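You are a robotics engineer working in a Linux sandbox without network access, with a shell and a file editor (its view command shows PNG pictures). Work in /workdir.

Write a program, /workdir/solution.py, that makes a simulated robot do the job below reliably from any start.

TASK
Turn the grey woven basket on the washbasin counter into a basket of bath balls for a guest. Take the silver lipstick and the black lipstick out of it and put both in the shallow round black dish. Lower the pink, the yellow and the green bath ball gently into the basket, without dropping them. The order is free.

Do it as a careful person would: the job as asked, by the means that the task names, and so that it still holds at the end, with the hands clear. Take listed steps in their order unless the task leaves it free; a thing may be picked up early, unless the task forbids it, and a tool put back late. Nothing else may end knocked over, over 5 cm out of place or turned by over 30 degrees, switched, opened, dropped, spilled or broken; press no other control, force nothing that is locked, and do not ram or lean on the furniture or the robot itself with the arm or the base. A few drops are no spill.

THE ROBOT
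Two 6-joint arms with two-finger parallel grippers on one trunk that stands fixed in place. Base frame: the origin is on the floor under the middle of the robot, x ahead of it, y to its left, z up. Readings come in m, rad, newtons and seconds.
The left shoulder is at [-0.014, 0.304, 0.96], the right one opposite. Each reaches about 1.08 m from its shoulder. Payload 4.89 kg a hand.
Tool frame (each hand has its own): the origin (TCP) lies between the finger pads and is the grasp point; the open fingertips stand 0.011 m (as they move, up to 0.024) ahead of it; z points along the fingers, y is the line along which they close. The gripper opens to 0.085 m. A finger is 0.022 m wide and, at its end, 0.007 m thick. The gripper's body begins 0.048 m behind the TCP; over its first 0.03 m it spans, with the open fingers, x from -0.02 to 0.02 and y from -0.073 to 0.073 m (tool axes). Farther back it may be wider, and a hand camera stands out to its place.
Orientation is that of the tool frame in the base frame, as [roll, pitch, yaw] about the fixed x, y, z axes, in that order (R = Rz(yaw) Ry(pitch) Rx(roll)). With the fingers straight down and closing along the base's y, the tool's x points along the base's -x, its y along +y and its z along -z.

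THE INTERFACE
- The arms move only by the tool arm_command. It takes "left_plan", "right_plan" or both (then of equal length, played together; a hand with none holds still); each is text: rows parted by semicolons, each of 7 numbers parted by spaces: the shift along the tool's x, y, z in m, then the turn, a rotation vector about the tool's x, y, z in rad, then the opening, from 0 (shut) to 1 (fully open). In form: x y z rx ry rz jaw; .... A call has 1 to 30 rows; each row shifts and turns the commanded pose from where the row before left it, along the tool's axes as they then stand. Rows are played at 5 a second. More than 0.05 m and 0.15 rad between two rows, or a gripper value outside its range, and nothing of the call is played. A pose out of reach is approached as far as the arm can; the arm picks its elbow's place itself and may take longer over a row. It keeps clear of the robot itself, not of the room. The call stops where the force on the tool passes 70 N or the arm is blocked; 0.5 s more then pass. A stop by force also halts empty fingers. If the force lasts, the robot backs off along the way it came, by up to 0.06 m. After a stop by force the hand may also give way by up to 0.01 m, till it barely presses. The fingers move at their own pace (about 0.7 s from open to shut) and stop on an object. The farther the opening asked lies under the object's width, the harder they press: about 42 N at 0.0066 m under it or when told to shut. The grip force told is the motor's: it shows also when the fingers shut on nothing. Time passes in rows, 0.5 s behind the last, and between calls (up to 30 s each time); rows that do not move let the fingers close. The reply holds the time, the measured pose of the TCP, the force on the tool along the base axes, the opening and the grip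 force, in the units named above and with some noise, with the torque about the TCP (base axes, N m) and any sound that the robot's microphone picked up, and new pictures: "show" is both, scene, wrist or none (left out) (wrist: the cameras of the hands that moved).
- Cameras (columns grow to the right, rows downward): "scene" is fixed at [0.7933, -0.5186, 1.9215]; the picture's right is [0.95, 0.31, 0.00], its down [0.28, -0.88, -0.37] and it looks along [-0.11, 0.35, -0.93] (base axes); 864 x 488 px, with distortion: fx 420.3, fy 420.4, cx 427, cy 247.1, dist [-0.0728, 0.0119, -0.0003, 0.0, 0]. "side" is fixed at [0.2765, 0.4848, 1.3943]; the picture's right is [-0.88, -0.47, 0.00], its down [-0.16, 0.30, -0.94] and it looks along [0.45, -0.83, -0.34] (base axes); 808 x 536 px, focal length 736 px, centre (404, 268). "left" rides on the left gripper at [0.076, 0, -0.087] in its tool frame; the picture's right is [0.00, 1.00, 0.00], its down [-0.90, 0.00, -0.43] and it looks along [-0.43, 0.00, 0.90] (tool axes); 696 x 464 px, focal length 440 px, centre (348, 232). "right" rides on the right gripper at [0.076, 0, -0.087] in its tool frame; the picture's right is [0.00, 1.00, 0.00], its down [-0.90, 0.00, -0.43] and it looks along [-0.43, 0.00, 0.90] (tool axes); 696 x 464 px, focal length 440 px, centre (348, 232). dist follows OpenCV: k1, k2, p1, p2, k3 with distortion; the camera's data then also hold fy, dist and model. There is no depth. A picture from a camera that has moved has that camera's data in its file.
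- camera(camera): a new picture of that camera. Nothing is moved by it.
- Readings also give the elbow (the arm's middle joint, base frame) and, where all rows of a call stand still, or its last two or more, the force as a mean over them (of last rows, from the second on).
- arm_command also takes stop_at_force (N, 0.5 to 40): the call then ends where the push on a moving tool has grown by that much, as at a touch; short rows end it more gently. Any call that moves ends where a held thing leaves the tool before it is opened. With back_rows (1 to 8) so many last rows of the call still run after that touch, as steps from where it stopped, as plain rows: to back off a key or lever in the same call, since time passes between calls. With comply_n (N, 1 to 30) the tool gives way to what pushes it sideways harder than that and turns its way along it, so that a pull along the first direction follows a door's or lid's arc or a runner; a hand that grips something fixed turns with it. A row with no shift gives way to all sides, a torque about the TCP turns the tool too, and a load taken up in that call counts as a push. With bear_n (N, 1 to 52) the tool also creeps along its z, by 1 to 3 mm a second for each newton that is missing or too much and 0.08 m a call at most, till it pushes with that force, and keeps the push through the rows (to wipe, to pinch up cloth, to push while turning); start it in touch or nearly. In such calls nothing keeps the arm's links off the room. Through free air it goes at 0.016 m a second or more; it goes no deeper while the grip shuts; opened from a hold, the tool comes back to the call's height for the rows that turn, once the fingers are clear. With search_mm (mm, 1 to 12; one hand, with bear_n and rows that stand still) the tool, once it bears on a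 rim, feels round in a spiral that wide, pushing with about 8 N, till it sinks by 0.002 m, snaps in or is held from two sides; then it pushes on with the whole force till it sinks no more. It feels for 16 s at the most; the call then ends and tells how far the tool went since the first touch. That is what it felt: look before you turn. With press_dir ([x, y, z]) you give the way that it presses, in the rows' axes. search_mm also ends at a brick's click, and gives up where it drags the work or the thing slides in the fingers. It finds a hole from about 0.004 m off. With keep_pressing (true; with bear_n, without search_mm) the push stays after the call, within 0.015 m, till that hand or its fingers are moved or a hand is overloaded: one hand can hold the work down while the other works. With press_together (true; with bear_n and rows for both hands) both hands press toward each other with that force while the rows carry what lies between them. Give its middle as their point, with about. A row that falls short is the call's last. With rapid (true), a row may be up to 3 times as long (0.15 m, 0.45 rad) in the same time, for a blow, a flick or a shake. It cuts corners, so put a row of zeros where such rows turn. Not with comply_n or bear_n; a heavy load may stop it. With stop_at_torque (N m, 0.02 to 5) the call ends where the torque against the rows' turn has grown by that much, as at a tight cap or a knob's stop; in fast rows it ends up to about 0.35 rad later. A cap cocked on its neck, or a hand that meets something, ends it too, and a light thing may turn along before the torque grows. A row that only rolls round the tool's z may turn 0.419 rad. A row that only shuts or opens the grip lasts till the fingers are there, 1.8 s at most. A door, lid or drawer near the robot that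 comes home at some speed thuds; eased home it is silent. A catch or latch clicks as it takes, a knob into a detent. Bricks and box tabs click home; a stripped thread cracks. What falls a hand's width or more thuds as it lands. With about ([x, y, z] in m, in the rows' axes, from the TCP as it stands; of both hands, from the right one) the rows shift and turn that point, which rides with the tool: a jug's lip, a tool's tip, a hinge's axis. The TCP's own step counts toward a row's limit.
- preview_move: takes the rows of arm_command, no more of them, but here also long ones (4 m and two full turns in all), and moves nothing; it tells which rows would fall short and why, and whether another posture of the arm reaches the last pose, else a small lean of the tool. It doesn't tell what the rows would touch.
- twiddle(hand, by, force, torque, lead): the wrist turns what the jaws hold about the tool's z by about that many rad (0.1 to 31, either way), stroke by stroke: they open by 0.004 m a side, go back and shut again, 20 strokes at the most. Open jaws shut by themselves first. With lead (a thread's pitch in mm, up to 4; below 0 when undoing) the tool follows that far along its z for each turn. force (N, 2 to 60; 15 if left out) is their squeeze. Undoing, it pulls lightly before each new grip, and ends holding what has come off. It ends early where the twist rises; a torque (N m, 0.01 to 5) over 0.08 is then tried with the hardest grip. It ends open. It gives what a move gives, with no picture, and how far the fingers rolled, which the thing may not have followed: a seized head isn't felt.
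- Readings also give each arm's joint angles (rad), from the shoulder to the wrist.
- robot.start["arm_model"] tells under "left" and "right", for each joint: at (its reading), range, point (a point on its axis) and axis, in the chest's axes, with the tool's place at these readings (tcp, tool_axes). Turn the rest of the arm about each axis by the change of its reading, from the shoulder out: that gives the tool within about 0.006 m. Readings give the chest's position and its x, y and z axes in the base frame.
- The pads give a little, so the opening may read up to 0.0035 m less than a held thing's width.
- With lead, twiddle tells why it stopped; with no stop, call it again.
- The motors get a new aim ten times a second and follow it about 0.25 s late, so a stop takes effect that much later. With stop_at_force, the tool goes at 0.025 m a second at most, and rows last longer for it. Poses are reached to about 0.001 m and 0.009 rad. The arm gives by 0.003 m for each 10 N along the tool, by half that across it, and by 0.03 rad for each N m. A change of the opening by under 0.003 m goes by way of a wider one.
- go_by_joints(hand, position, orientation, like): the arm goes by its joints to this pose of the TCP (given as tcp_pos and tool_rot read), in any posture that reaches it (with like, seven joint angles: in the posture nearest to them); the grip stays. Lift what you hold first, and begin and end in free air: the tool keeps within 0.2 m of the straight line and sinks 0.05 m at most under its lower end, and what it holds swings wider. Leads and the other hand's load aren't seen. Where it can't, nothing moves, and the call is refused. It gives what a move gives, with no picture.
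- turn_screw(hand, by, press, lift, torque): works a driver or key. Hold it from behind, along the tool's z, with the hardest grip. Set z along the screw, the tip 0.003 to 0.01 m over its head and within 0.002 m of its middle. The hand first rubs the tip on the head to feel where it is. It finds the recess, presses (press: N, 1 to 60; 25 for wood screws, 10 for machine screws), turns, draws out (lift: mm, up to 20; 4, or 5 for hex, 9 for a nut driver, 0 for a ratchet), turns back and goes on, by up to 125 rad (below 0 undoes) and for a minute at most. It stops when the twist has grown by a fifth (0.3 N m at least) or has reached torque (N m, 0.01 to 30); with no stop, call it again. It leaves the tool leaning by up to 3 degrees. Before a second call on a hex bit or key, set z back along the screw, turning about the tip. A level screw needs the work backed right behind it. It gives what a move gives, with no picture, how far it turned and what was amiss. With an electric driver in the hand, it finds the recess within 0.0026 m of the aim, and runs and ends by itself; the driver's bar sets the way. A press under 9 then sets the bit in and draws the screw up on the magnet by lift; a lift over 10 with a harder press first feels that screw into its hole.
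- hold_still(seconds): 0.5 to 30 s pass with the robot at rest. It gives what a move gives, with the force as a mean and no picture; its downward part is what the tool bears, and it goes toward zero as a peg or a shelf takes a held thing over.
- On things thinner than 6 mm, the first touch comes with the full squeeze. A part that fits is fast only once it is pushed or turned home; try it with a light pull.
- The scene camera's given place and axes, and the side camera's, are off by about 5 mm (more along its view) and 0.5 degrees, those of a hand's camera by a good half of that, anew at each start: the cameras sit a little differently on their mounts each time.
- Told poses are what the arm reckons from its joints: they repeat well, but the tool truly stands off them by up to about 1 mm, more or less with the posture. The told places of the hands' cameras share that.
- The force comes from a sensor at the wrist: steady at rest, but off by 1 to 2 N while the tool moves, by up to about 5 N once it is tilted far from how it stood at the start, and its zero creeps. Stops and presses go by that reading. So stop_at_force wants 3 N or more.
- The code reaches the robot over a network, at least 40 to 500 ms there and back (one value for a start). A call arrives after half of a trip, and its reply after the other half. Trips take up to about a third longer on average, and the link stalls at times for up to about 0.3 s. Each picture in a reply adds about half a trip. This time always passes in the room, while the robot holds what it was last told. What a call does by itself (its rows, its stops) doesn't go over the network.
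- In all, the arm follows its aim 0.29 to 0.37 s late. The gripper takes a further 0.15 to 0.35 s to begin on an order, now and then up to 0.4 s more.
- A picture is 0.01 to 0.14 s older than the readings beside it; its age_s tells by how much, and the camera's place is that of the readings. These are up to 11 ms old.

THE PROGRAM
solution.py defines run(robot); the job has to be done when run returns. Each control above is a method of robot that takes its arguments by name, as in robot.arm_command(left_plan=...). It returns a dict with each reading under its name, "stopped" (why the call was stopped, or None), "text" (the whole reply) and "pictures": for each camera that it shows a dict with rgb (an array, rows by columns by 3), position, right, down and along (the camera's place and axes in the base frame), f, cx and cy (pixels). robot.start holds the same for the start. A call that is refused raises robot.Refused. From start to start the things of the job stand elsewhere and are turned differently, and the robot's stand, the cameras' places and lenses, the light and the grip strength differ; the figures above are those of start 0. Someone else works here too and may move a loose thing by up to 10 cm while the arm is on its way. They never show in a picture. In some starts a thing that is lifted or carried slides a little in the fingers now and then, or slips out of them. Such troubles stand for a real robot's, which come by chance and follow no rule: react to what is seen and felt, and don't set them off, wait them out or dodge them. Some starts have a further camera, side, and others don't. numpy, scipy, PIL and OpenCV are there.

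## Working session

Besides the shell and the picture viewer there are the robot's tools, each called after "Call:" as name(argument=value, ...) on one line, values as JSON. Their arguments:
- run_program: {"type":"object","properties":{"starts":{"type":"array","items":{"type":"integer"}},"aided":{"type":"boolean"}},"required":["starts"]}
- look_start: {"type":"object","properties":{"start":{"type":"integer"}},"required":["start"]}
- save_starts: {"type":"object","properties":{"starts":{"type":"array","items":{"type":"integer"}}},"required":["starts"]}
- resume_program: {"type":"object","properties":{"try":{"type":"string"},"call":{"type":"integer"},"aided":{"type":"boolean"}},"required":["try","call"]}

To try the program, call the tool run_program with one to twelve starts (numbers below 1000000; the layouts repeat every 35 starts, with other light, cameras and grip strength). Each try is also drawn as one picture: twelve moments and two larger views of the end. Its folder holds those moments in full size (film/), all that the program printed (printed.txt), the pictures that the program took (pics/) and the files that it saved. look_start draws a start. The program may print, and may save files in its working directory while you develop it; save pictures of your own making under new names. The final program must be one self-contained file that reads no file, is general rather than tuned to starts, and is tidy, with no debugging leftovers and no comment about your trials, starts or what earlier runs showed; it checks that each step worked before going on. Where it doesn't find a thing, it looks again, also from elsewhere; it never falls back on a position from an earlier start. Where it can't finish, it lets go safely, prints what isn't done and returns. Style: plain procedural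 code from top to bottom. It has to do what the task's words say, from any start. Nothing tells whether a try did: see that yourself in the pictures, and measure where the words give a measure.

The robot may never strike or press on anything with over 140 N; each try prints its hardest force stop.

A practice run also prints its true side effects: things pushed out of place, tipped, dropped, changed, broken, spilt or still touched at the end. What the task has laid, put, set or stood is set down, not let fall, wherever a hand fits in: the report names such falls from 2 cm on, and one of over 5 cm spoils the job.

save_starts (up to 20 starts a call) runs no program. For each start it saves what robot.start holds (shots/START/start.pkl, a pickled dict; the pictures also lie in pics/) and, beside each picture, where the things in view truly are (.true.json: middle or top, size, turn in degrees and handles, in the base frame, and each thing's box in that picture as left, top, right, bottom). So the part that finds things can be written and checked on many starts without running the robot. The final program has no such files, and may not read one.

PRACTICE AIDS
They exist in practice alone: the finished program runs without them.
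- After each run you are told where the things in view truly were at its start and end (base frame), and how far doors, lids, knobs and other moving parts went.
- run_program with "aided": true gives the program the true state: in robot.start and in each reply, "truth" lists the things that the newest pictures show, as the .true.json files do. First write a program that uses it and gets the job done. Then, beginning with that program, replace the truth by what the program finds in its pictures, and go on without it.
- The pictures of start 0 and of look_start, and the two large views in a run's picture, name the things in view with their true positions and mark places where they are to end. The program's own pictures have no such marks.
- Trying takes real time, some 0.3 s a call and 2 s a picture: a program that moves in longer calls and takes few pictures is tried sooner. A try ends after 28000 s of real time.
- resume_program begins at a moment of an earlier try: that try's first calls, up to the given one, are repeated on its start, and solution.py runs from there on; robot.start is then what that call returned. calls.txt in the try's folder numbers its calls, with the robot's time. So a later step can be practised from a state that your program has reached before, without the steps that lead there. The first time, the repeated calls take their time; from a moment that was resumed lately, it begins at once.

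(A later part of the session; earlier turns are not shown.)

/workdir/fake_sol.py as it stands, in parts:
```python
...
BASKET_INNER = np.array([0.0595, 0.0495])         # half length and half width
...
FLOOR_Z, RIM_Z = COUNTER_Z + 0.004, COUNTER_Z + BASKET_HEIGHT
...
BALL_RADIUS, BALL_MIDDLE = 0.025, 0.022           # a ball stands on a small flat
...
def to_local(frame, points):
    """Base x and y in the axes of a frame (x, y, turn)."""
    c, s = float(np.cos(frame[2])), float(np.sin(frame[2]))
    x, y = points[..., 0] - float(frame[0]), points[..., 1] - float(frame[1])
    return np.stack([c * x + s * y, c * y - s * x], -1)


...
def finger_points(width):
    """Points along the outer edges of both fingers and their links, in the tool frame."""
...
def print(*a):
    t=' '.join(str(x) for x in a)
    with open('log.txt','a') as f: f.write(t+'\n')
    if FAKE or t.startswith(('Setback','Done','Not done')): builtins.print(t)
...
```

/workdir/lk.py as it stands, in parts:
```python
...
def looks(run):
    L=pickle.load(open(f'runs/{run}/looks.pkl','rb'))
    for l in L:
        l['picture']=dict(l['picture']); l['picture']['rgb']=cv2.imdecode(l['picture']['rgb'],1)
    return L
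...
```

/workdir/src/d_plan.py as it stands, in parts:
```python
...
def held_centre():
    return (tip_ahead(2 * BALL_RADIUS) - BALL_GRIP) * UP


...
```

View /workdir/v/a.png

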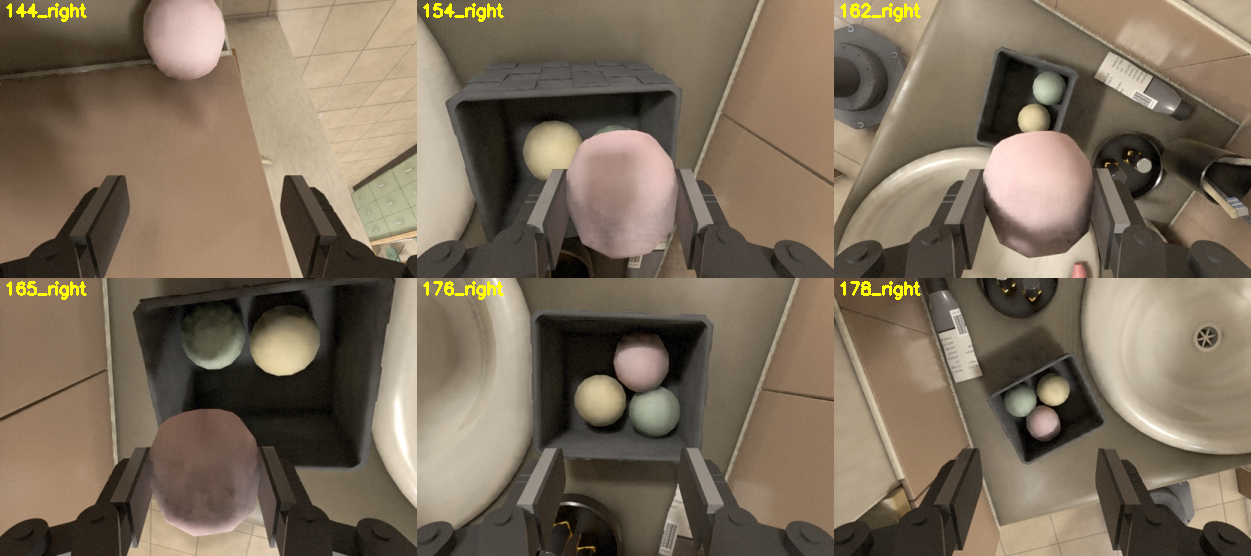

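View /workdir/v/b.png

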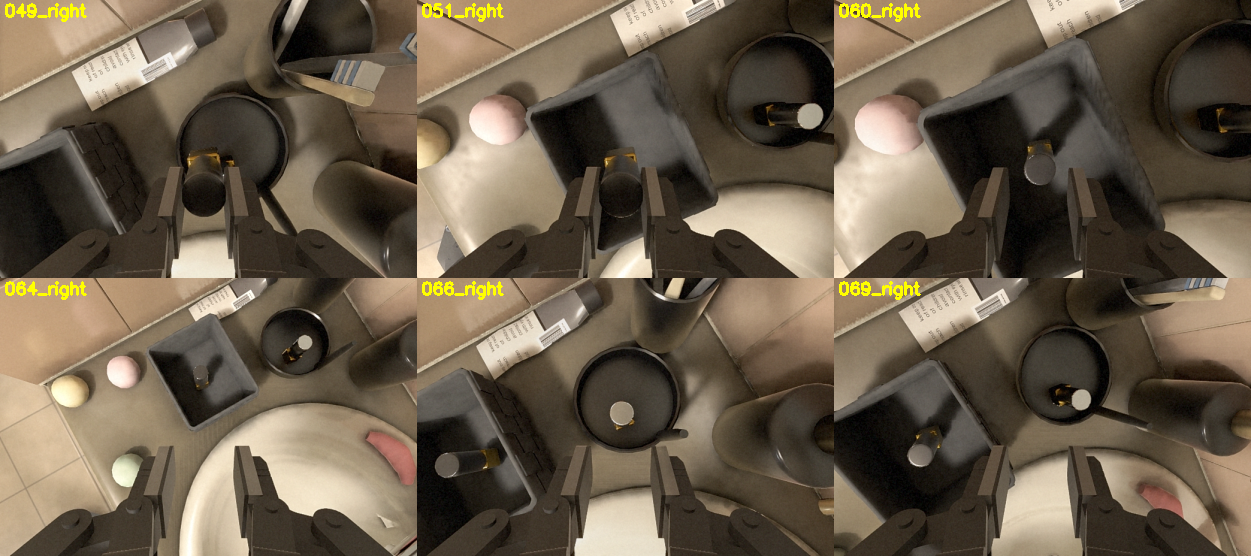

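View /workdir/v/c.png

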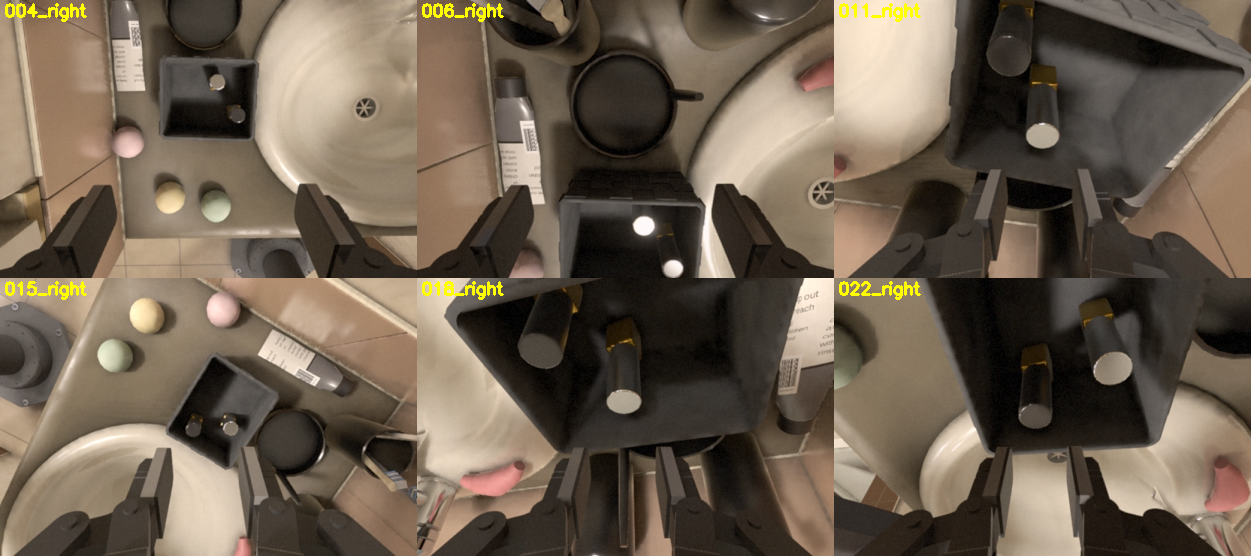

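View /workdir/v/d.png

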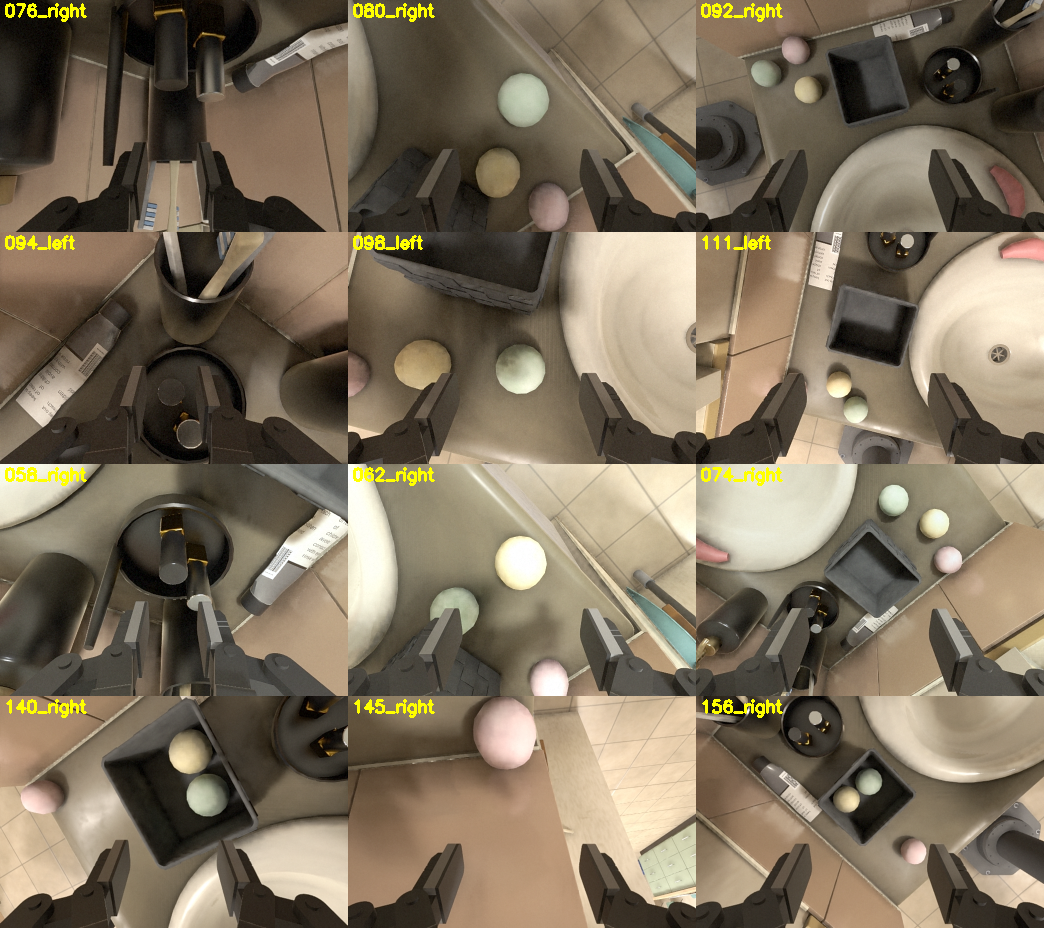

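```bash
cd /workdir; grep -l 'could not be lowered' runs/*/log.txt runs/*/printed.txt | xargs grep -H 'could not be lowered' | cut -c1-140; cat > t_entry.py <<'E'
import sys,glob,re
from dmap import *
import dmap
# for logged put_ball descents: margin of ball and fingers to the TRUE basket wall as they pass the rim
for f in sorted(glob.glob('runs/*/log.txt')):
    run=f[5:-8]
    if int(run[:3])<21: continue
    dmap.BALL_GRIP=.007 if int(run[:3])>=36 else .004
    L=None; lines=open(f).read().split('\n'); mode=None; prev=None; saw=None; done=False
    for k,l in enumerate(lines):
        if l.startswith('== '): mode=l.split()[1]; done=False
        if (m:=re.search(r'saw\[(\d+)\]',l)): saw=int(m[1])
        m=re.search(r'^#\d+ t.*arm \w (\[.*?\]) (\[.*?\])',l)
        if m and mode=='put_ball' and not done and eval(m[1])[2]<.98:
            done=True; L=L or lk.looks(run); T=[t for t in L[saw]['truth'] or [] if 'woven' in t['name']]
            if not T: continue
            b=[*T[0]['centre'][:2],np.radians(T[0]['yaw'])]; p=np.array(eval(m[1])); R=Rotation.from_euler('xyz',eval(m[2]),degrees=True).as_matrix()
            c=p+R@held_centre(); P=p+finger_points(.05)@R.T; low=P[:,2]<c[2]+.01
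            mb=(BASKET_INNER-BALL_RADIUS-np.abs(to_local(b,c))).min(); mf=(BASKET_INNER-np.abs(to_local(b,P[low]))).min(1); i=mf.argmin()
            if 'stopped' in l or mf[i]<.002: print(run,'STOP' if 'stopped' in l else '    ','lift %.0f'%((c[2]-FLOOR_Z-BALL_MIDDLE)*1e3),'ball margin %.1f'%(mb*1e3),'finger margin %.1f at %.0f mm over rim'%(mf[i]*1e3,(P[low][i,2]-RIM_Z)*1e3))
E
python3 t_entry.py
```

```text
runs/011_start0/log.txt:Setback: the ball could not be lowered nearer than 17 mm to the basket's floor
runs/018_start65/log.txt:Setback: the ball could not be lowered nearer than 21 mm to the basket's floor
runs/018_start69/log.txt:Setback: the ball could not be lowered nearer than 20 mm to the basket's floor
runs/021_start88/log.txt:Setback: the ball could not be lowered nearer than 24 mm to the basket's floor
runs/026_start2111/log.txt:Setback: the ball could not be lowered nearer than 23 mm to the basket's floor
runs/031_start3668/log.txt:Setback: the ball could not be lowered nearer than 23 mm to the basket's floor
runs/009_start1/printed.txt:Setback: the ball could not be lowered nearer than 79 mm to the basket's floor
runs/009_start2/printed.txt:Setback: the ball could not be lowered nearer than 69 mm to the basket's floor
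runs/009_start2/printed.txt:Setback: the ball could not be lowered nearer than 70 mm to the basket's floor
runs/009_start6/printed.txt:Setback: the ball could not be lowered nearer than 71 mm to the basket's floor
runs/009_start6/printed.txt:Setback: the ball could not be lowered nearer than 67 mm to the basket's floor
runs/010_start10/printed.txt:Setback: the ball could not be lowered nearer than 64 mm to the basket's floor
runs/011_start0/printed.txt:Setback: the ball could not be lowered nearer than 17 mm to the basket's floor
runs/018_start65/printed.txt:Setback: the ball could not be lowered nearer than 21 mm to the basket's floor
runs/018_start69/printed.txt:Setback: the ball could not be lowered nearer than 20 mm to the basket's floor
runs/021_start88/printed.txt:Setback: the ball could not be lowered nearer than 24 mm to the basket's floor
runs/023_start1016/printed.txt:Setback: the ball could not be lowered nearer than 73 mm to the basket's floor
runs/023_start1027/printed.txt:Setback: the ball could not be lowered nearer than 21 mm to the basket's floor
runs/023_start1042/printed.txt:Setback: the ball could not be lowered nearer than 20 mm to the basket's floor
runs/025_start2120/printed.txt:Setback: the ball could not be lowered nearer than 67 mm to the basket's floor
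runs/026_start2111/printed.txt:Setback: the ball could not be lowered nearer than 23 mm to the basket's floor
runs/031_start3668/printed.txt:Setback: the ball could not be lowered nearer than 23 mm to the basket's floor
runs/033_start7011/printed.txt:Setback: the ball could not be lowered nearer than 67 mm to the basket's floor
runs/038_start10501/printed.txt:Setback: the ball could not be lowered nearer than 66 mm to the basket's floor
026_start2128      lift 31 ball margin 8.1 finger margin 1.9 at -22 mm over rim
031_start3633      lift 37 ball margin 15.2 finger margin 1.7 at -19 mm over rim
036_start64      lift 39 ball margin 11.0 finger margin 1.1 at -18 mm over rim
```

```bash
cd /workdir && md5sum solution.py final_v4.py && wc -l solution.py && python -c "import ast;ast.parse(open('solution.py').read());print('parses')" && grep -nE "open\(|truth|pickle|imwrite|\.save\(|savez" solution.py; ls runs | tail -5
```

```text
44a93eb5e2d879d25fc05923b2db2e19  solution.py
44a93eb5e2d879d25fc05923b2db2e19  final_v4.py
1727 solution.py
parses
038_start10512
038_start10514
038_start10515
038_start10516
038_start10517
```

```bash
cd /workdir && cat src/d_plan.py
```

```text
# ---------------------------------------------------------------- choosing grasps and places

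def choice(hand, places, turns, cost, **more):
    best = int(np.argmin(cost))
    return SimpleNamespace(hand=hand, place=places[best], turn=turns[best], cost=cost[best], entry=np.zeros(3), **more)


def cheapest(choices, what):
    best = min(choices, key=lambda option: option.cost, default=None)
    if best is None or not np.isfinite(best.cost):
        raise Setback("no clear pose to " + what)
    return best


def headings(count):
    return np.arange(count) * 2 * np.pi / count


def stick_load(stick, place, turn):
    """A lipstick as it lies in a hand that grips it at this pose."""
    ends = (stick - place) @ turn
    inset = unit(ends[1] - ends[0]) * STICK_RADIUS
    spheres = np.c_[np.linspace(ends[0] + inset, ends[1] - inset, 6), np.full(6, STICK_RADIUS)]
    return SimpleNamespace(colour=None, source=stick, ends=ends, spheres=spheres, up=UP @ turn,
                           width=2 * STICK_RADIUS, carry=STICK_HOVER)


def ball_load(colour, ball, up):
    spheres = np.r_[held_centre(), BALL_RADIUS][None]
    return SimpleNamespace(colour=colour, source=ball, spheres=spheres, up=up, width=2 * BALL_RADIUS, carry=BALL_HOVER)


def best_grasp(job, hand, thing, places, turns, cost, openings, carry, wanted):
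    """The cheapest of many grasps of a thing, with the wider of two openings where there is room for it."""
    narrow = cost + rate(job, hand, places, turns, openings[1], carry, wanted, skip=thing) + 0.4
    wide, rows = np.full(len(cost), np.inf), np.argsort(narrow)[:40]
    wide[rows] = cost[rows] + rate(job, hand, places[rows], turns[rows], openings[0], carry, wanted, skip=thing)
    opening = openings[0] if wide.min() < narrow.min() else openings[1]
    return choice(hand, places, turns, np.minimum(wide, narrow), hover=EMPTY_HOVER, opening=opening)


def stick_grasp(job, hand, stick, lean):
    """The best grasp of a lipstick with a given lean about the line along which the fingers close."""
    axis = unit(stick[1] - stick[0])
    if stands(stick):
        heading, side_lean, behind, aside = combinations(headings(48), [0], [0.011, 0.008], [0, -0.004, 0.004]).T
        grip = stick[1] - behind[:, None] * axis
        cost = 150 * (0.011 - behind) + 100 * np.abs(aside)
    else:
        heading, side_lean, along, aside = combinations(
            np.arctan2(axis[1], axis[0]) + headings(2), np.arange(-4, 5) * 0.1, np.arange(-3, 4) * 0.008, [0]).T
        behind = 0.007 - 0.011 * abs(np.sin(lean)) - 0.018 * np.abs(side_lean)
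        grip = stick.mean(0) + along[:, None] * axis
        cost = 60 * np.abs(along) + 4 * np.abs(side_lean) + np.where(behind > -0.0025, 0, np.inf)
    turns = hand_turns(np.c_[heading, side_lean, np.full(len(heading), lean)])
    places = grip - aside[:, None] * turns[:, :, 0] - (tip_ahead(2 * STICK_RADIUS) - behind)[:, None] * turns[:, :, 2]
    grasp = best_grasp(job, hand, stick, places, turns, cost + 2 * abs(lean), STICK_OPENINGS, STICK_HOVER, 0.005)
    grasp.load = stick_load(stick, grasp.place, grasp.turn)
    return grasp


def crowding(distance, least):
    """The cost of two lipsticks being this near to each other."""
    return np.where(distance < least, np.inf, 40 * np.maximum(0.04 - distance, 0))


def set_down_pose(job, hand, load, up, spots, floor, spot_cost=0.0, leave_room=False):
    """The best pose at which to set a held thing down on one of the spots; up, in tool axes, is to point upward.

    With leave_room, a spot counts as better if another one, far enough from it, stays within reach.
    """
    spot_cost = np.full(len(spots), spot_cost)
    for post in job.posts:
        spot_cost = spot_cost + 15 * np.maximum(0.06 - apart(spots, post), 0)
    for stick in job.sticks:
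        if stick is not load.source:
            spot_cost = spot_cost + crowding(apart(spots, stick.mean(0)), STICK_SPACING if up is load.up else 0)
    heading, spot = combinations(headings(36), np.arange(len(spots))).T
    spot = spot.astype(int)
    turns = (Rotation.from_euler("z", heading[:, None]) * Rotation.align_vectors([UP], [up])[0]).as_matrix()
    lowest = np.min(load.spheres[:, :3] @ up - load.spheres[:, 3])
    places = at_height(spots[spot] - (turns @ load.spheres[:, :3].mean(0))[:, :2], floor - lowest)
    opening = load.width + 0.009
    cost = rate(job, hand, places + 0.004 * UP, turns, opening, load.carry, 0.008, load.source, load.spheres)
    cost += spot_cost[spot]
    if leave_room:
        easiest = np.minimum(cost.reshape(-1, len(spots)).min(0), 9)
        second = np.min(easiest + crowding(cdist(spots, spots), STICK_SPACING + 0.004), 1)
        cost += np.minimum((second - easiest.min()) / 2, 3)[spot]
    cost -= 0.3 * (apart(places, job.aim[hand][0]) < 0.006)
    return choice(hand, places, turns, cost, hover=load.carry, opening=opening)


def plan_stick_place(job, hand, load):
    """In the dish if this grip allows it, else in the middle of the basket, where another grip can be taken."""
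    if not stands(load.source):
        axis = unit(load.ends[1] - load.ends[0])
        ups = unit(combinations([-0.45, 0, 0.45], [-0.3, 0, 0.3], [-1]))
        poses = [set_down_pose(job, hand, load, up, job.dish + 0.012 * ring(8), DISH_FLOOR_Z, 3 * abs(up @ axis))
                 for up in ups if abs(up @ axis) < 0.5]
        return min(poses, key=lambda pose: pose.cost)
    spots = job.dish + np.vstack([0.021 * ring(12), 0.029 * ring(18)])
    first = not any(in_dish(job, stick.mean(0)) for stick in job.sticks)
    near_rim = 100 * (apart(spots, job.dish) - 0.021)
    poses = [set_down_pose(job, hand, load, load.up, spots, DISH_FLOOR_Z, near_rim, leave_room=first)]
    stuck = load is job.load and len(job.failed_poses) > 1
    if poses[0].cost > 4 + first and (stuck or apart(load.source.mean(0), job.basket) > 0.022):
        spots = to_base(job.basket, combinations([-0.016, 0, 0.016], [-0.006, 0, 0.006]))
        poses.append(set_down_pose(job, hand, load, load.up, spots, FLOOR_Z, 5 + 30 * apart(spots, job.basket)))
    return min(poses, key=lambda pose: pose.cost)


def stick_plans(job, sticks):
    """The more promising grasps of these lipsticks, each with the cost of setting it down added."""
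    leans = np.radians([0, -10, 10, -18, 18, -26, 26, -32, 32, -38, 38, -44, 44, -50, 50])
    grasps = [stick_grasp(job, hand, stick, lean) for stick in sticks for hand in job.arms for lean in leans]
    complete = []
    for grasp in sorted(grasps, key=lambda option: option.cost):
        if grasp.cost < min([np.inf] + [option.cost - 0.4 for option in complete]):
            grasp.cost += plan_stick_place(job, grasp.hand, grasp.load).cost
            complete.append(grasp)
    return complete


def plan_stick(job):
    """The grasp of a lipstick that is easiest both to make and to take to the dish."""
    return cheapest(stick_plans(job, sticks_to_move(job)), "take a lipstick")


@lru_cache(maxsize=None)
def release_turns():
    """Hand orientations, in the basket's axes, among which a ball's release is chosen."""
    return hand_turns(combinations(headings(60), np.radians([-30, -24, -18, -12, -6, 0, 6, 12, 18, 24, 30]),
                                   np.radians([-36, -24, -12, 0, 12, 24, 36])))


def in_steps(lifts):
    return np.clip(np.ceil(lifts / LIFT_STEP), 0, 255).astype(np.uint8)


@lru_cache(maxsize=None)
def wall_lifts():
    """How far over the floor a held ball must stay for the fingers to open, by orientation and spot."""
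    points = placed(-release_turns() @ held_centre(), release_turns(), finger_points(RELEASE_OPENING))
    over_rim = in_steps(RIM_Z + 0.001 - FLOOR_Z - BALL_MIDDLE - points[:, :, 2:])
    walls = []
    for axis, spots in enumerate(SPOTS):
        outside = np.abs(points[:, :, axis, None] + spots.astype(np.float32)) > BASKET_INNER[axis] - 0.001
        fits = np.abs(spots) + BALL_RADIUS < BASKET_INNER[axis] - 0.001
        walls.append(np.where(fits, np.max(outside * over_rim, 1), 255))
    return np.maximum(walls[0][:, :, None], walls[1][:, None, :])


@lru_cache(maxsize=None)
def neighbour_lifts():
    """The lift that another ball forces, by orientation and by the offset between the two spots."""
    turns, fingers = release_turns(), finger_points(RELEASE_OPENING)
    x, y = (np.r_[spots + spots[0], spots[1:] + spots[-1]].astype(np.float32) for spots in SPOTS)
    lifts = np.tile(np.sqrt(np.maximum(0.0505 ** 2 - x[:, None] ** 2 - y ** 2, 0)), (len(turns), 1, 1))
    tips = fingers[(fingers[:, 2] > 0.012) | (np.abs(fingers[:, 2] - 0.002) < 0.002)]
    for point in placed(-turns @ held_centre(), turns, tips).transpose(1, 2, 0)[..., None, None]:
        square = (0.026 ** 2 - (point[0] + x[:, None]) ** 2) - (point[1] + y) ** 2
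        np.maximum(lifts, (square > 0) * (np.sqrt(np.abs(square)) - point[2]), out=lifts)
    return in_steps(lifts)


def held_centre():
    return (tip_ahead(2 * BALL_RADIUS) - BALL_GRIP) * UP


def next_to(lifts, beside, spot):
    """The lifts once a further ball lies at a spot."""
    _, columns, rows = lifts.shape
    i, j = (int(np.argmin(np.abs(spots + value))) for spots, value in zip(SPOTS, spot))
    return np.maximum(lifts, beside[:, i:i + columns, j:j + rows])


def lift_cost(lifts):
    return (lifts * np.float32(LIFT_STEP / 0.006)) ** 2


def releases(job, hand, rows):
    turns = Rotation.from_euler("z", job.basket[2]).as_matrix() @ release_turns()[rows]
    return SimpleNamespace(hand=hand, turns=turns, lifts=wall_lifts()[rows])


def usable_releases(job, hand, low, high):
    """The orientations that a hand can take at the basket where it stands, of those with a least lift in a range."""
    least = wall_lifts().min((1, 2)) * LIFT_STEP
    rows = np.flatnonzero((least >= low) & (least < high))
    cost = rate_releases(job, releases(job, hand, rows), lift_cost(wall_lifts()[rows]) + off_middle())[2]
    return rows[np.isfinite(cost)]


def release_options(job, hand):
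    """The usable orientations with their lifts; those that leave the ball high up only where there are few others."""
    rows = low = usable_releases(job, hand, 0, LOW_LIFT)
    if len(low) < 100:
        rows = np.r_[low, usable_releases(job, hand, LOW_LIFT, HIGH_LIFT)]
    if not len(rows):
        rows = [np.argmax(wall_lifts().min((1, 2)))]
    options = releases(job, hand, rows)
    options.beside, options.low_ones = neighbour_lifts()[rows], len(low)
    return options


def off_middle():
    return (30 * np.hypot(SPOTS[0][:, None], SPOTS[1])).astype(np.float32)


def rate_releases(job, options, spot_cost, most=None):
    """For each orientation, or the most promising, at its cheapest spot: the tool's place, the lift, the cost."""
    rows = np.arange(len(spot_cost))
    i, j = np.unravel_index(spot_cost.reshape(len(rows), -1).argmin(1), spot_cost.shape[1:])
    lift, cost = options.lifts[rows, i, j] * LIFT_STEP, np.full(len(rows), np.inf)
    balls = at_height(to_base(job.basket, np.c_[SPOTS[0][i], SPOTS[1][j]]), FLOOR_Z + BALL_MIDDLE + lift)
    places = balls - options.turns @ held_centre()
    rows = np.argsort(spot_cost[rows, i, j])[:most]
    cost[rows] = spot_cost[rows, i[rows], j[rows]] + rate(
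        job, options.hand, places[rows], options.turns[rows], RELEASE_OPENING, BALL_HOVER, 0.003, skip=job.basket)
    return places, lift, cost


def can_push(spots, corner, other, margin=0.0):
    """Whether a ball at a spot has a free way to a corner past another ball, and room for the fingers behind it."""
    way = corner - spots
    along = np.clip(np.sum((other - spots) * way, -1) / np.sum(way ** 2, -1), 0, 1)
    fingers = spots - (BALL_RADIUS + 0.011) * unit(way)
    free = (apart(spots + along[..., None] * way, other) > 0.047) & (apart(fingers, other) > 0.04 + margin)
    return free & np.all(np.abs(fingers) < BASKET_INNER - 0.016 - margin, -1)


def spot_costs(options, taken):
    """Lifts and costs for the next ball, given the spots taken; the second ball leaves room for the third."""
    lifts = options.lifts
    for spot in taken:
        lifts = next_to(lifts, options.beside, spot)
    cost = lift_cost(lifts) + off_middle() * (len(taken) == 0)
    if len(taken) == 1:
        lowest = lifts.min(0)
        after = np.full(lowest.shape, lift_cost(255))
        for corner in CORNER_SPOTS:
            pushable = can_push(combinations(*SPOTS), corner, taken[0], margin=0.004).reshape(after.shape)
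            after[pushable] = np.minimum(after[pushable], lift_cost(next_to(lifts, options.beside, corner).min()) + 4)
        useful = np.argsort(lifts.min((1, 2)))[:600]
        some, beside = lifts[useful], options.beside[useful]
        for i, j in zip(*np.unravel_index(np.argsort(lowest, axis=None)[:200], lowest.shape)):
            after[i, j] = min(after[i, j], lift_cost(next_to(some, beside, (SPOTS[0][i], SPOTS[1][j])).min()))
        cost += after
    return lifts, cost


def spots_taken(job, without=None):
    return [to_local(job.basket, ball) for ball in job.balls.values() if in_basket(job, ball) and ball is not without]


def basket_place(job, hand, up=-UP):
    """The best pose at which to let go of a ball; up, in tool axes, is the way that its top faces."""
    options = release_options(job, hand)
    options.lifts, cost = spot_costs(options, spots_taken(job))
    cost += 2 * np.arccos(options.turns[:, 2] @ up * 0.9999)[:, None, None]
    places, lift, cost = rate_releases(job, options, cost, 150)
    pose = choice(hand, places, options.turns, cost, hover=BALL_HOVER, opening=RELEASE_OPENING)
    pose.lift = lift[np.argmin(cost)]
    ball, roomy = pose.place + pose.turn @ held_centre(), BASKET_INNER - BALL_RADIUS - 0.007
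    pose.entry = at_height(to_base(job.basket, np.clip(to_local(job.basket, ball), -roomy, roomy)) - ball[:2], 0)
    return pose


def ball_grasp(job, hand, ball, up=None):
    """The best grasp of a bath ball, with the way up near the given one in tool axes; leans far only if it must."""
    for count, step, most in ((24, 12, 36), (48, 6, 60)):
        side_leans, leans = np.arange(-24, 25, min(step, 8)), np.arange(-most, most + 1, step)
        turns = hand_turns(combinations(headings(count), np.radians(side_leans), np.radians(leans)))
        tipping = 2 * np.arccos(turns[:, 2] @ (-UP if up is None else up) * 0.9999)
        places = ball - turns @ held_centre()
        grasp = best_grasp(job, hand, ball, places, turns, tipping, BALL_OPENINGS, BALL_HOVER, 0.008)
        if np.isfinite(grasp.cost):
            break
    return grasp


def plan_ball(job):
    """The grasp of a bath ball that is easiest, leaning much as the hand will have to lean in the basket."""
    grasps = []
    for hand in sorted(job.arms, key=lambda name: name != job.hand):
        if any(grasp.cost < 5 for grasp in grasps):
            break
        release = basket_place(job, hand)
        for colour in balls_to_move(job) if np.isfinite(release.cost) else ():
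            grasp = ball_grasp(job, hand, job.balls[colour], release.turn[2])
            grasp.cost += (apart(grasp.place, job.aim[hand][0]) > 0.04) + 100 * max(release.lift - 0.012, 0)
            grasp.load = ball_load(colour, job.balls[colour], grasp.turn[2])
            grasps.append(grasp)
    return cheapest(grasps, "take a bath ball")


def push_pose(job, hand, ball, goal, cramped):
    """The best way to slide a ball in the basket to a goal with a side or the back of the shut fingers."""
    way, leans = unit(goal - ball), np.radians(np.arange(-42, 43, 6) if cramped else np.arange(-32, 33, 8))
    askews, heights = (np.arange(-2, 3) * 0.3, [0.005, 0.011]) if cramped else ([0, -0.3, 0.3], [-0.002, 0.005])
    quarter, askew, side_lean, lean, high = combinations(range(4), askews, leans, leans, heights).T
    facing = Rotation.from_euler("z", quarter[:, None] * np.pi / 2).as_matrix()
    turns = hand_turns(np.c_[np.arctan2(way[1], way[0]) + askew, side_lean, lean]) @ facing
    contact = facing[:, 0] * (BALL_RADIUS + np.array([0.011, 0.011, 0])) + np.outer(tip_ahead(0) + high, UP)
    places = ball - np.einsum("nij,nj->ni", turns, contact) - 0.003 * way
    shift = goal - ball + 0.003 * way
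    cost = 2 * np.abs(lean) + np.abs(side_lean) + 2 * np.abs(askew) + 150 * np.maximum(high, 0) + 0.5 * (quarter % 2)
    tips = to_local(job.basket, places + tip_ahead(0) * turns[:, :, 2])
    cost[np.any(np.abs(tips) > BASKET_INNER - 0.007, -1)] = np.inf
    for share in (0, 1):
        rows = np.isfinite(cost)
        cost[rows] += rate(job, hand, places[rows] + share * shift, turns[rows], 0.0, EMPTY_HOVER, 0.004, skip=ball)
    return choice(hand, places, turns, cost, ball=ball, shift=shift, hover=EMPTY_HOVER, opening=0.0)


def plan_push(job):
    """A push of a ball into a corner that lets the next balls be lowered further, or None if none is worth it."""
    if not spots_taken(job):
        return None
    options = max((release_options(job, hand) for hand in job.arms), key=lambda option: option.low_ones)
    present = spot_costs(options, spots_taken(job))[1].min()
    goals = []
    for ball in job.balls.values():
        spot, others = to_local(job.basket, ball), spots_taken(job, ball)
        for corner in CORNER_SPOTS if in_basket(job, ball) else ():
            if apart(corner, spot) > 0.004 and all(can_push(spot, corner, other) for other in others):
                forecast = spot_costs(options, others + [corner])[1].min()
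                if forecast < present - 2.5:
                    goals.append((ball, at_height(to_base(job.basket, corner), ball[2]), forecast))
    best = None
    for cramped in (False, True):
        for ball, goal, forecast in sorted(goals, key=lambda each: each[2]):
            for hand in job.arms if forecast + 5 * cramped < (best.cost - 3 if best else np.inf) else ():
                push = push_pose(job, hand, ball, goal, cramped)
                push.cost += forecast
                if push.cost < (best.cost if best else present + 5):
                    best = push
    return best


def with_basket_shifted(job, shift):
    """What the counter would be like with the basket shifted, leaving out what is in it."""
    balls = {colour: job.balls[colour] for colour in balls_to_move(job)}
    sticks = [stick for stick in job.sticks if not in_basket(job, stick.mean(0))]
    return SimpleNamespace(**{**vars(job), "basket": job.basket + shift, "balls": balls, "sticks": sticks})


def freedom(job, shift):
    """The logarithm of the number of ways in which a hand could let a ball go low in the shifted basket."""
    count = max(len(usable_releases(with_basket_shifted(job, shift), hand, 0, LOW_LIFT)) for hand in job.arms)
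    return np.log(np.clip(count, 1, ROOMY))


def can_slide(job, shift, leeway=0.0):
    """Whether the basket's way is free, and it then leaves room to take the balls."""
    after = with_basket_shifted(job, shift)
    frames = np.linspace(job.basket, after.basket, 6)
    walls = at_height(moved_by(frames, rim_outline(BASKET_WALL, 12))[:, :, 0], COUNTER_Z + 0.015)
    gaps = [thing_gap(after, walls, after.basket), room_gap(job, walls),
            to_local(job.counter, walls)[..., 0] + COUNTER_SIZE[0] - 0.03]
    gaps = np.min(gaps + [apart(walls, ball) - BALL_RADIUS - 0.01 for ball in after.balls.values()], 0)
    return np.all(gaps[1:] + leeway > np.minimum(gaps[0] - 0.001, 0.003))


def within_reach(job):
    """How many of the things that are still to be moved, and are outside the basket, can be grasped."""
    balls = [any(np.isfinite(ball_grasp(job, hand, job.balls[colour]).cost) for hand in job.arms)
             for colour in balls_to_move(job)]
    sticks = [any(np.isfinite(grasp.cost) for grasp in stick_plans(job, [stick]))
              for stick in sticks_to_move(job) if not in_basket(job, stick.mean(0))]
    return sum(balls + sticks)


def rim_grasp(job, shift, leeway=0.0):
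    """The best grasp of the basket's wall with which to shift it, or None if that shift cannot be made."""
    if not can_slide(job, shift, leeway):
        return None
    quarter, flip, along, lean = combinations(range(4), [0, 2], [-0.03, 0, 0.03], np.radians(range(-40, 41, 10))).T
    facing = job.basket[2] + quarter * np.pi / 2
    turns = hand_turns(np.c_[facing + (flip + 1) * np.pi / 2, 0 * lean, lean])
    grips = to_base((*job.basket[:2], facing), np.c_[BASKET_INNER[quarter.astype(int) % 2] + BASKET_WALL / 2, along])
    places = at_height(grips, RIM_Z - 0.014) - tip_ahead(BASKET_WALL) * turns[:, :, 2]
    cost = 2 * np.abs(lean) + 20 * np.abs(along)
    grasps = []
    for hand in job.arms:
        total = cost + rate(job, hand, places, turns, RIM_OPENING, EMPTY_HOVER, 0.005)
        for part in (shift / 2, shift):
            total += rate(with_basket_shifted(job, part), hand, places + part, turns, RIM_OPENING, EMPTY_HOVER, 0.005)
        grasps.append(choice(hand, places, turns, total, hover=EMPTY_HOVER, opening=RIM_OPENING))
    return min((grasp for grasp in grasps if np.isfinite(grasp.cost)), key=lambda grasp: grasp.cost, default=None)


def out_of_place(job, basket):
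    """How far a frame of the basket is from where it first stood."""
    return 0.0 if job.basket_home is None else apart(basket, job.basket_home)


def plan_shift(job):
    """A shift of the basket out of a cramped or far place, or None if none is needed or worth it."""
    best, most = None, freedom(job, np.zeros(3)) + 0.1
    shifts = combinations(np.arange(-6, 7) * 0.012, np.arange(-6, 7) * 0.012, [0])
    for shift in sorted(shifts, key=np.linalg.norm):
        effort = 6 * np.linalg.norm(shift) + 0.1 * (out_of_place(job, job.basket + shift) > SMALL_SHIFT - 0.01)
        if np.log(ROOMY) - effort > most and can_slide(job, shift):
            merit = freedom(job, shift) - effort
            if (merit > most and rim_grasp(job, shift)
                    and within_reach(with_basket_shifted(job, shift)) >= within_reach(job)):
                best, most = shift, merit
    return best


def plan_clearing(job):
    """A shift of the basket that frees a thing which is hemmed in by it, or None."""
    now = within_reach(job)
    outside = len(balls_to_move(job)) + sum(not in_basket(job, stick.mean(0)) for stick in sticks_to_move(job))
    if now == outside:
        return None
    for shift in at_height([size * way for size in (0.025, 0.04, 0.06) for way in ring(16)], 0):
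        if rim_grasp(job, shift) and within_reach(with_basket_shifted(job, shift)) > now:
            return shift
    return None


def basket_displaced(job):
    return job.basket is not None and out_of_place(job, job.basket) > SMALL_SHIFT


def plan_return(job):
    """The shift that takes a displaced basket nearest to where it first stood, or None."""
    if not basket_displaced(job) or job.slides >= 8:
        return None
    offsets = combinations(np.arange(-15, 16) * 0.01, np.arange(-15, 16) * 0.01, [0])
    offsets = offsets[np.linalg.norm(offsets, axis=-1) < out_of_place(job, job.basket) - 0.01]
    shifts = (at_height(job.basket_home - job.basket, 0) + offset for offset in sorted(offsets, key=np.linalg.norm))
    return next((shift for shift in shifts if rim_grasp(job, shift)), None)
```

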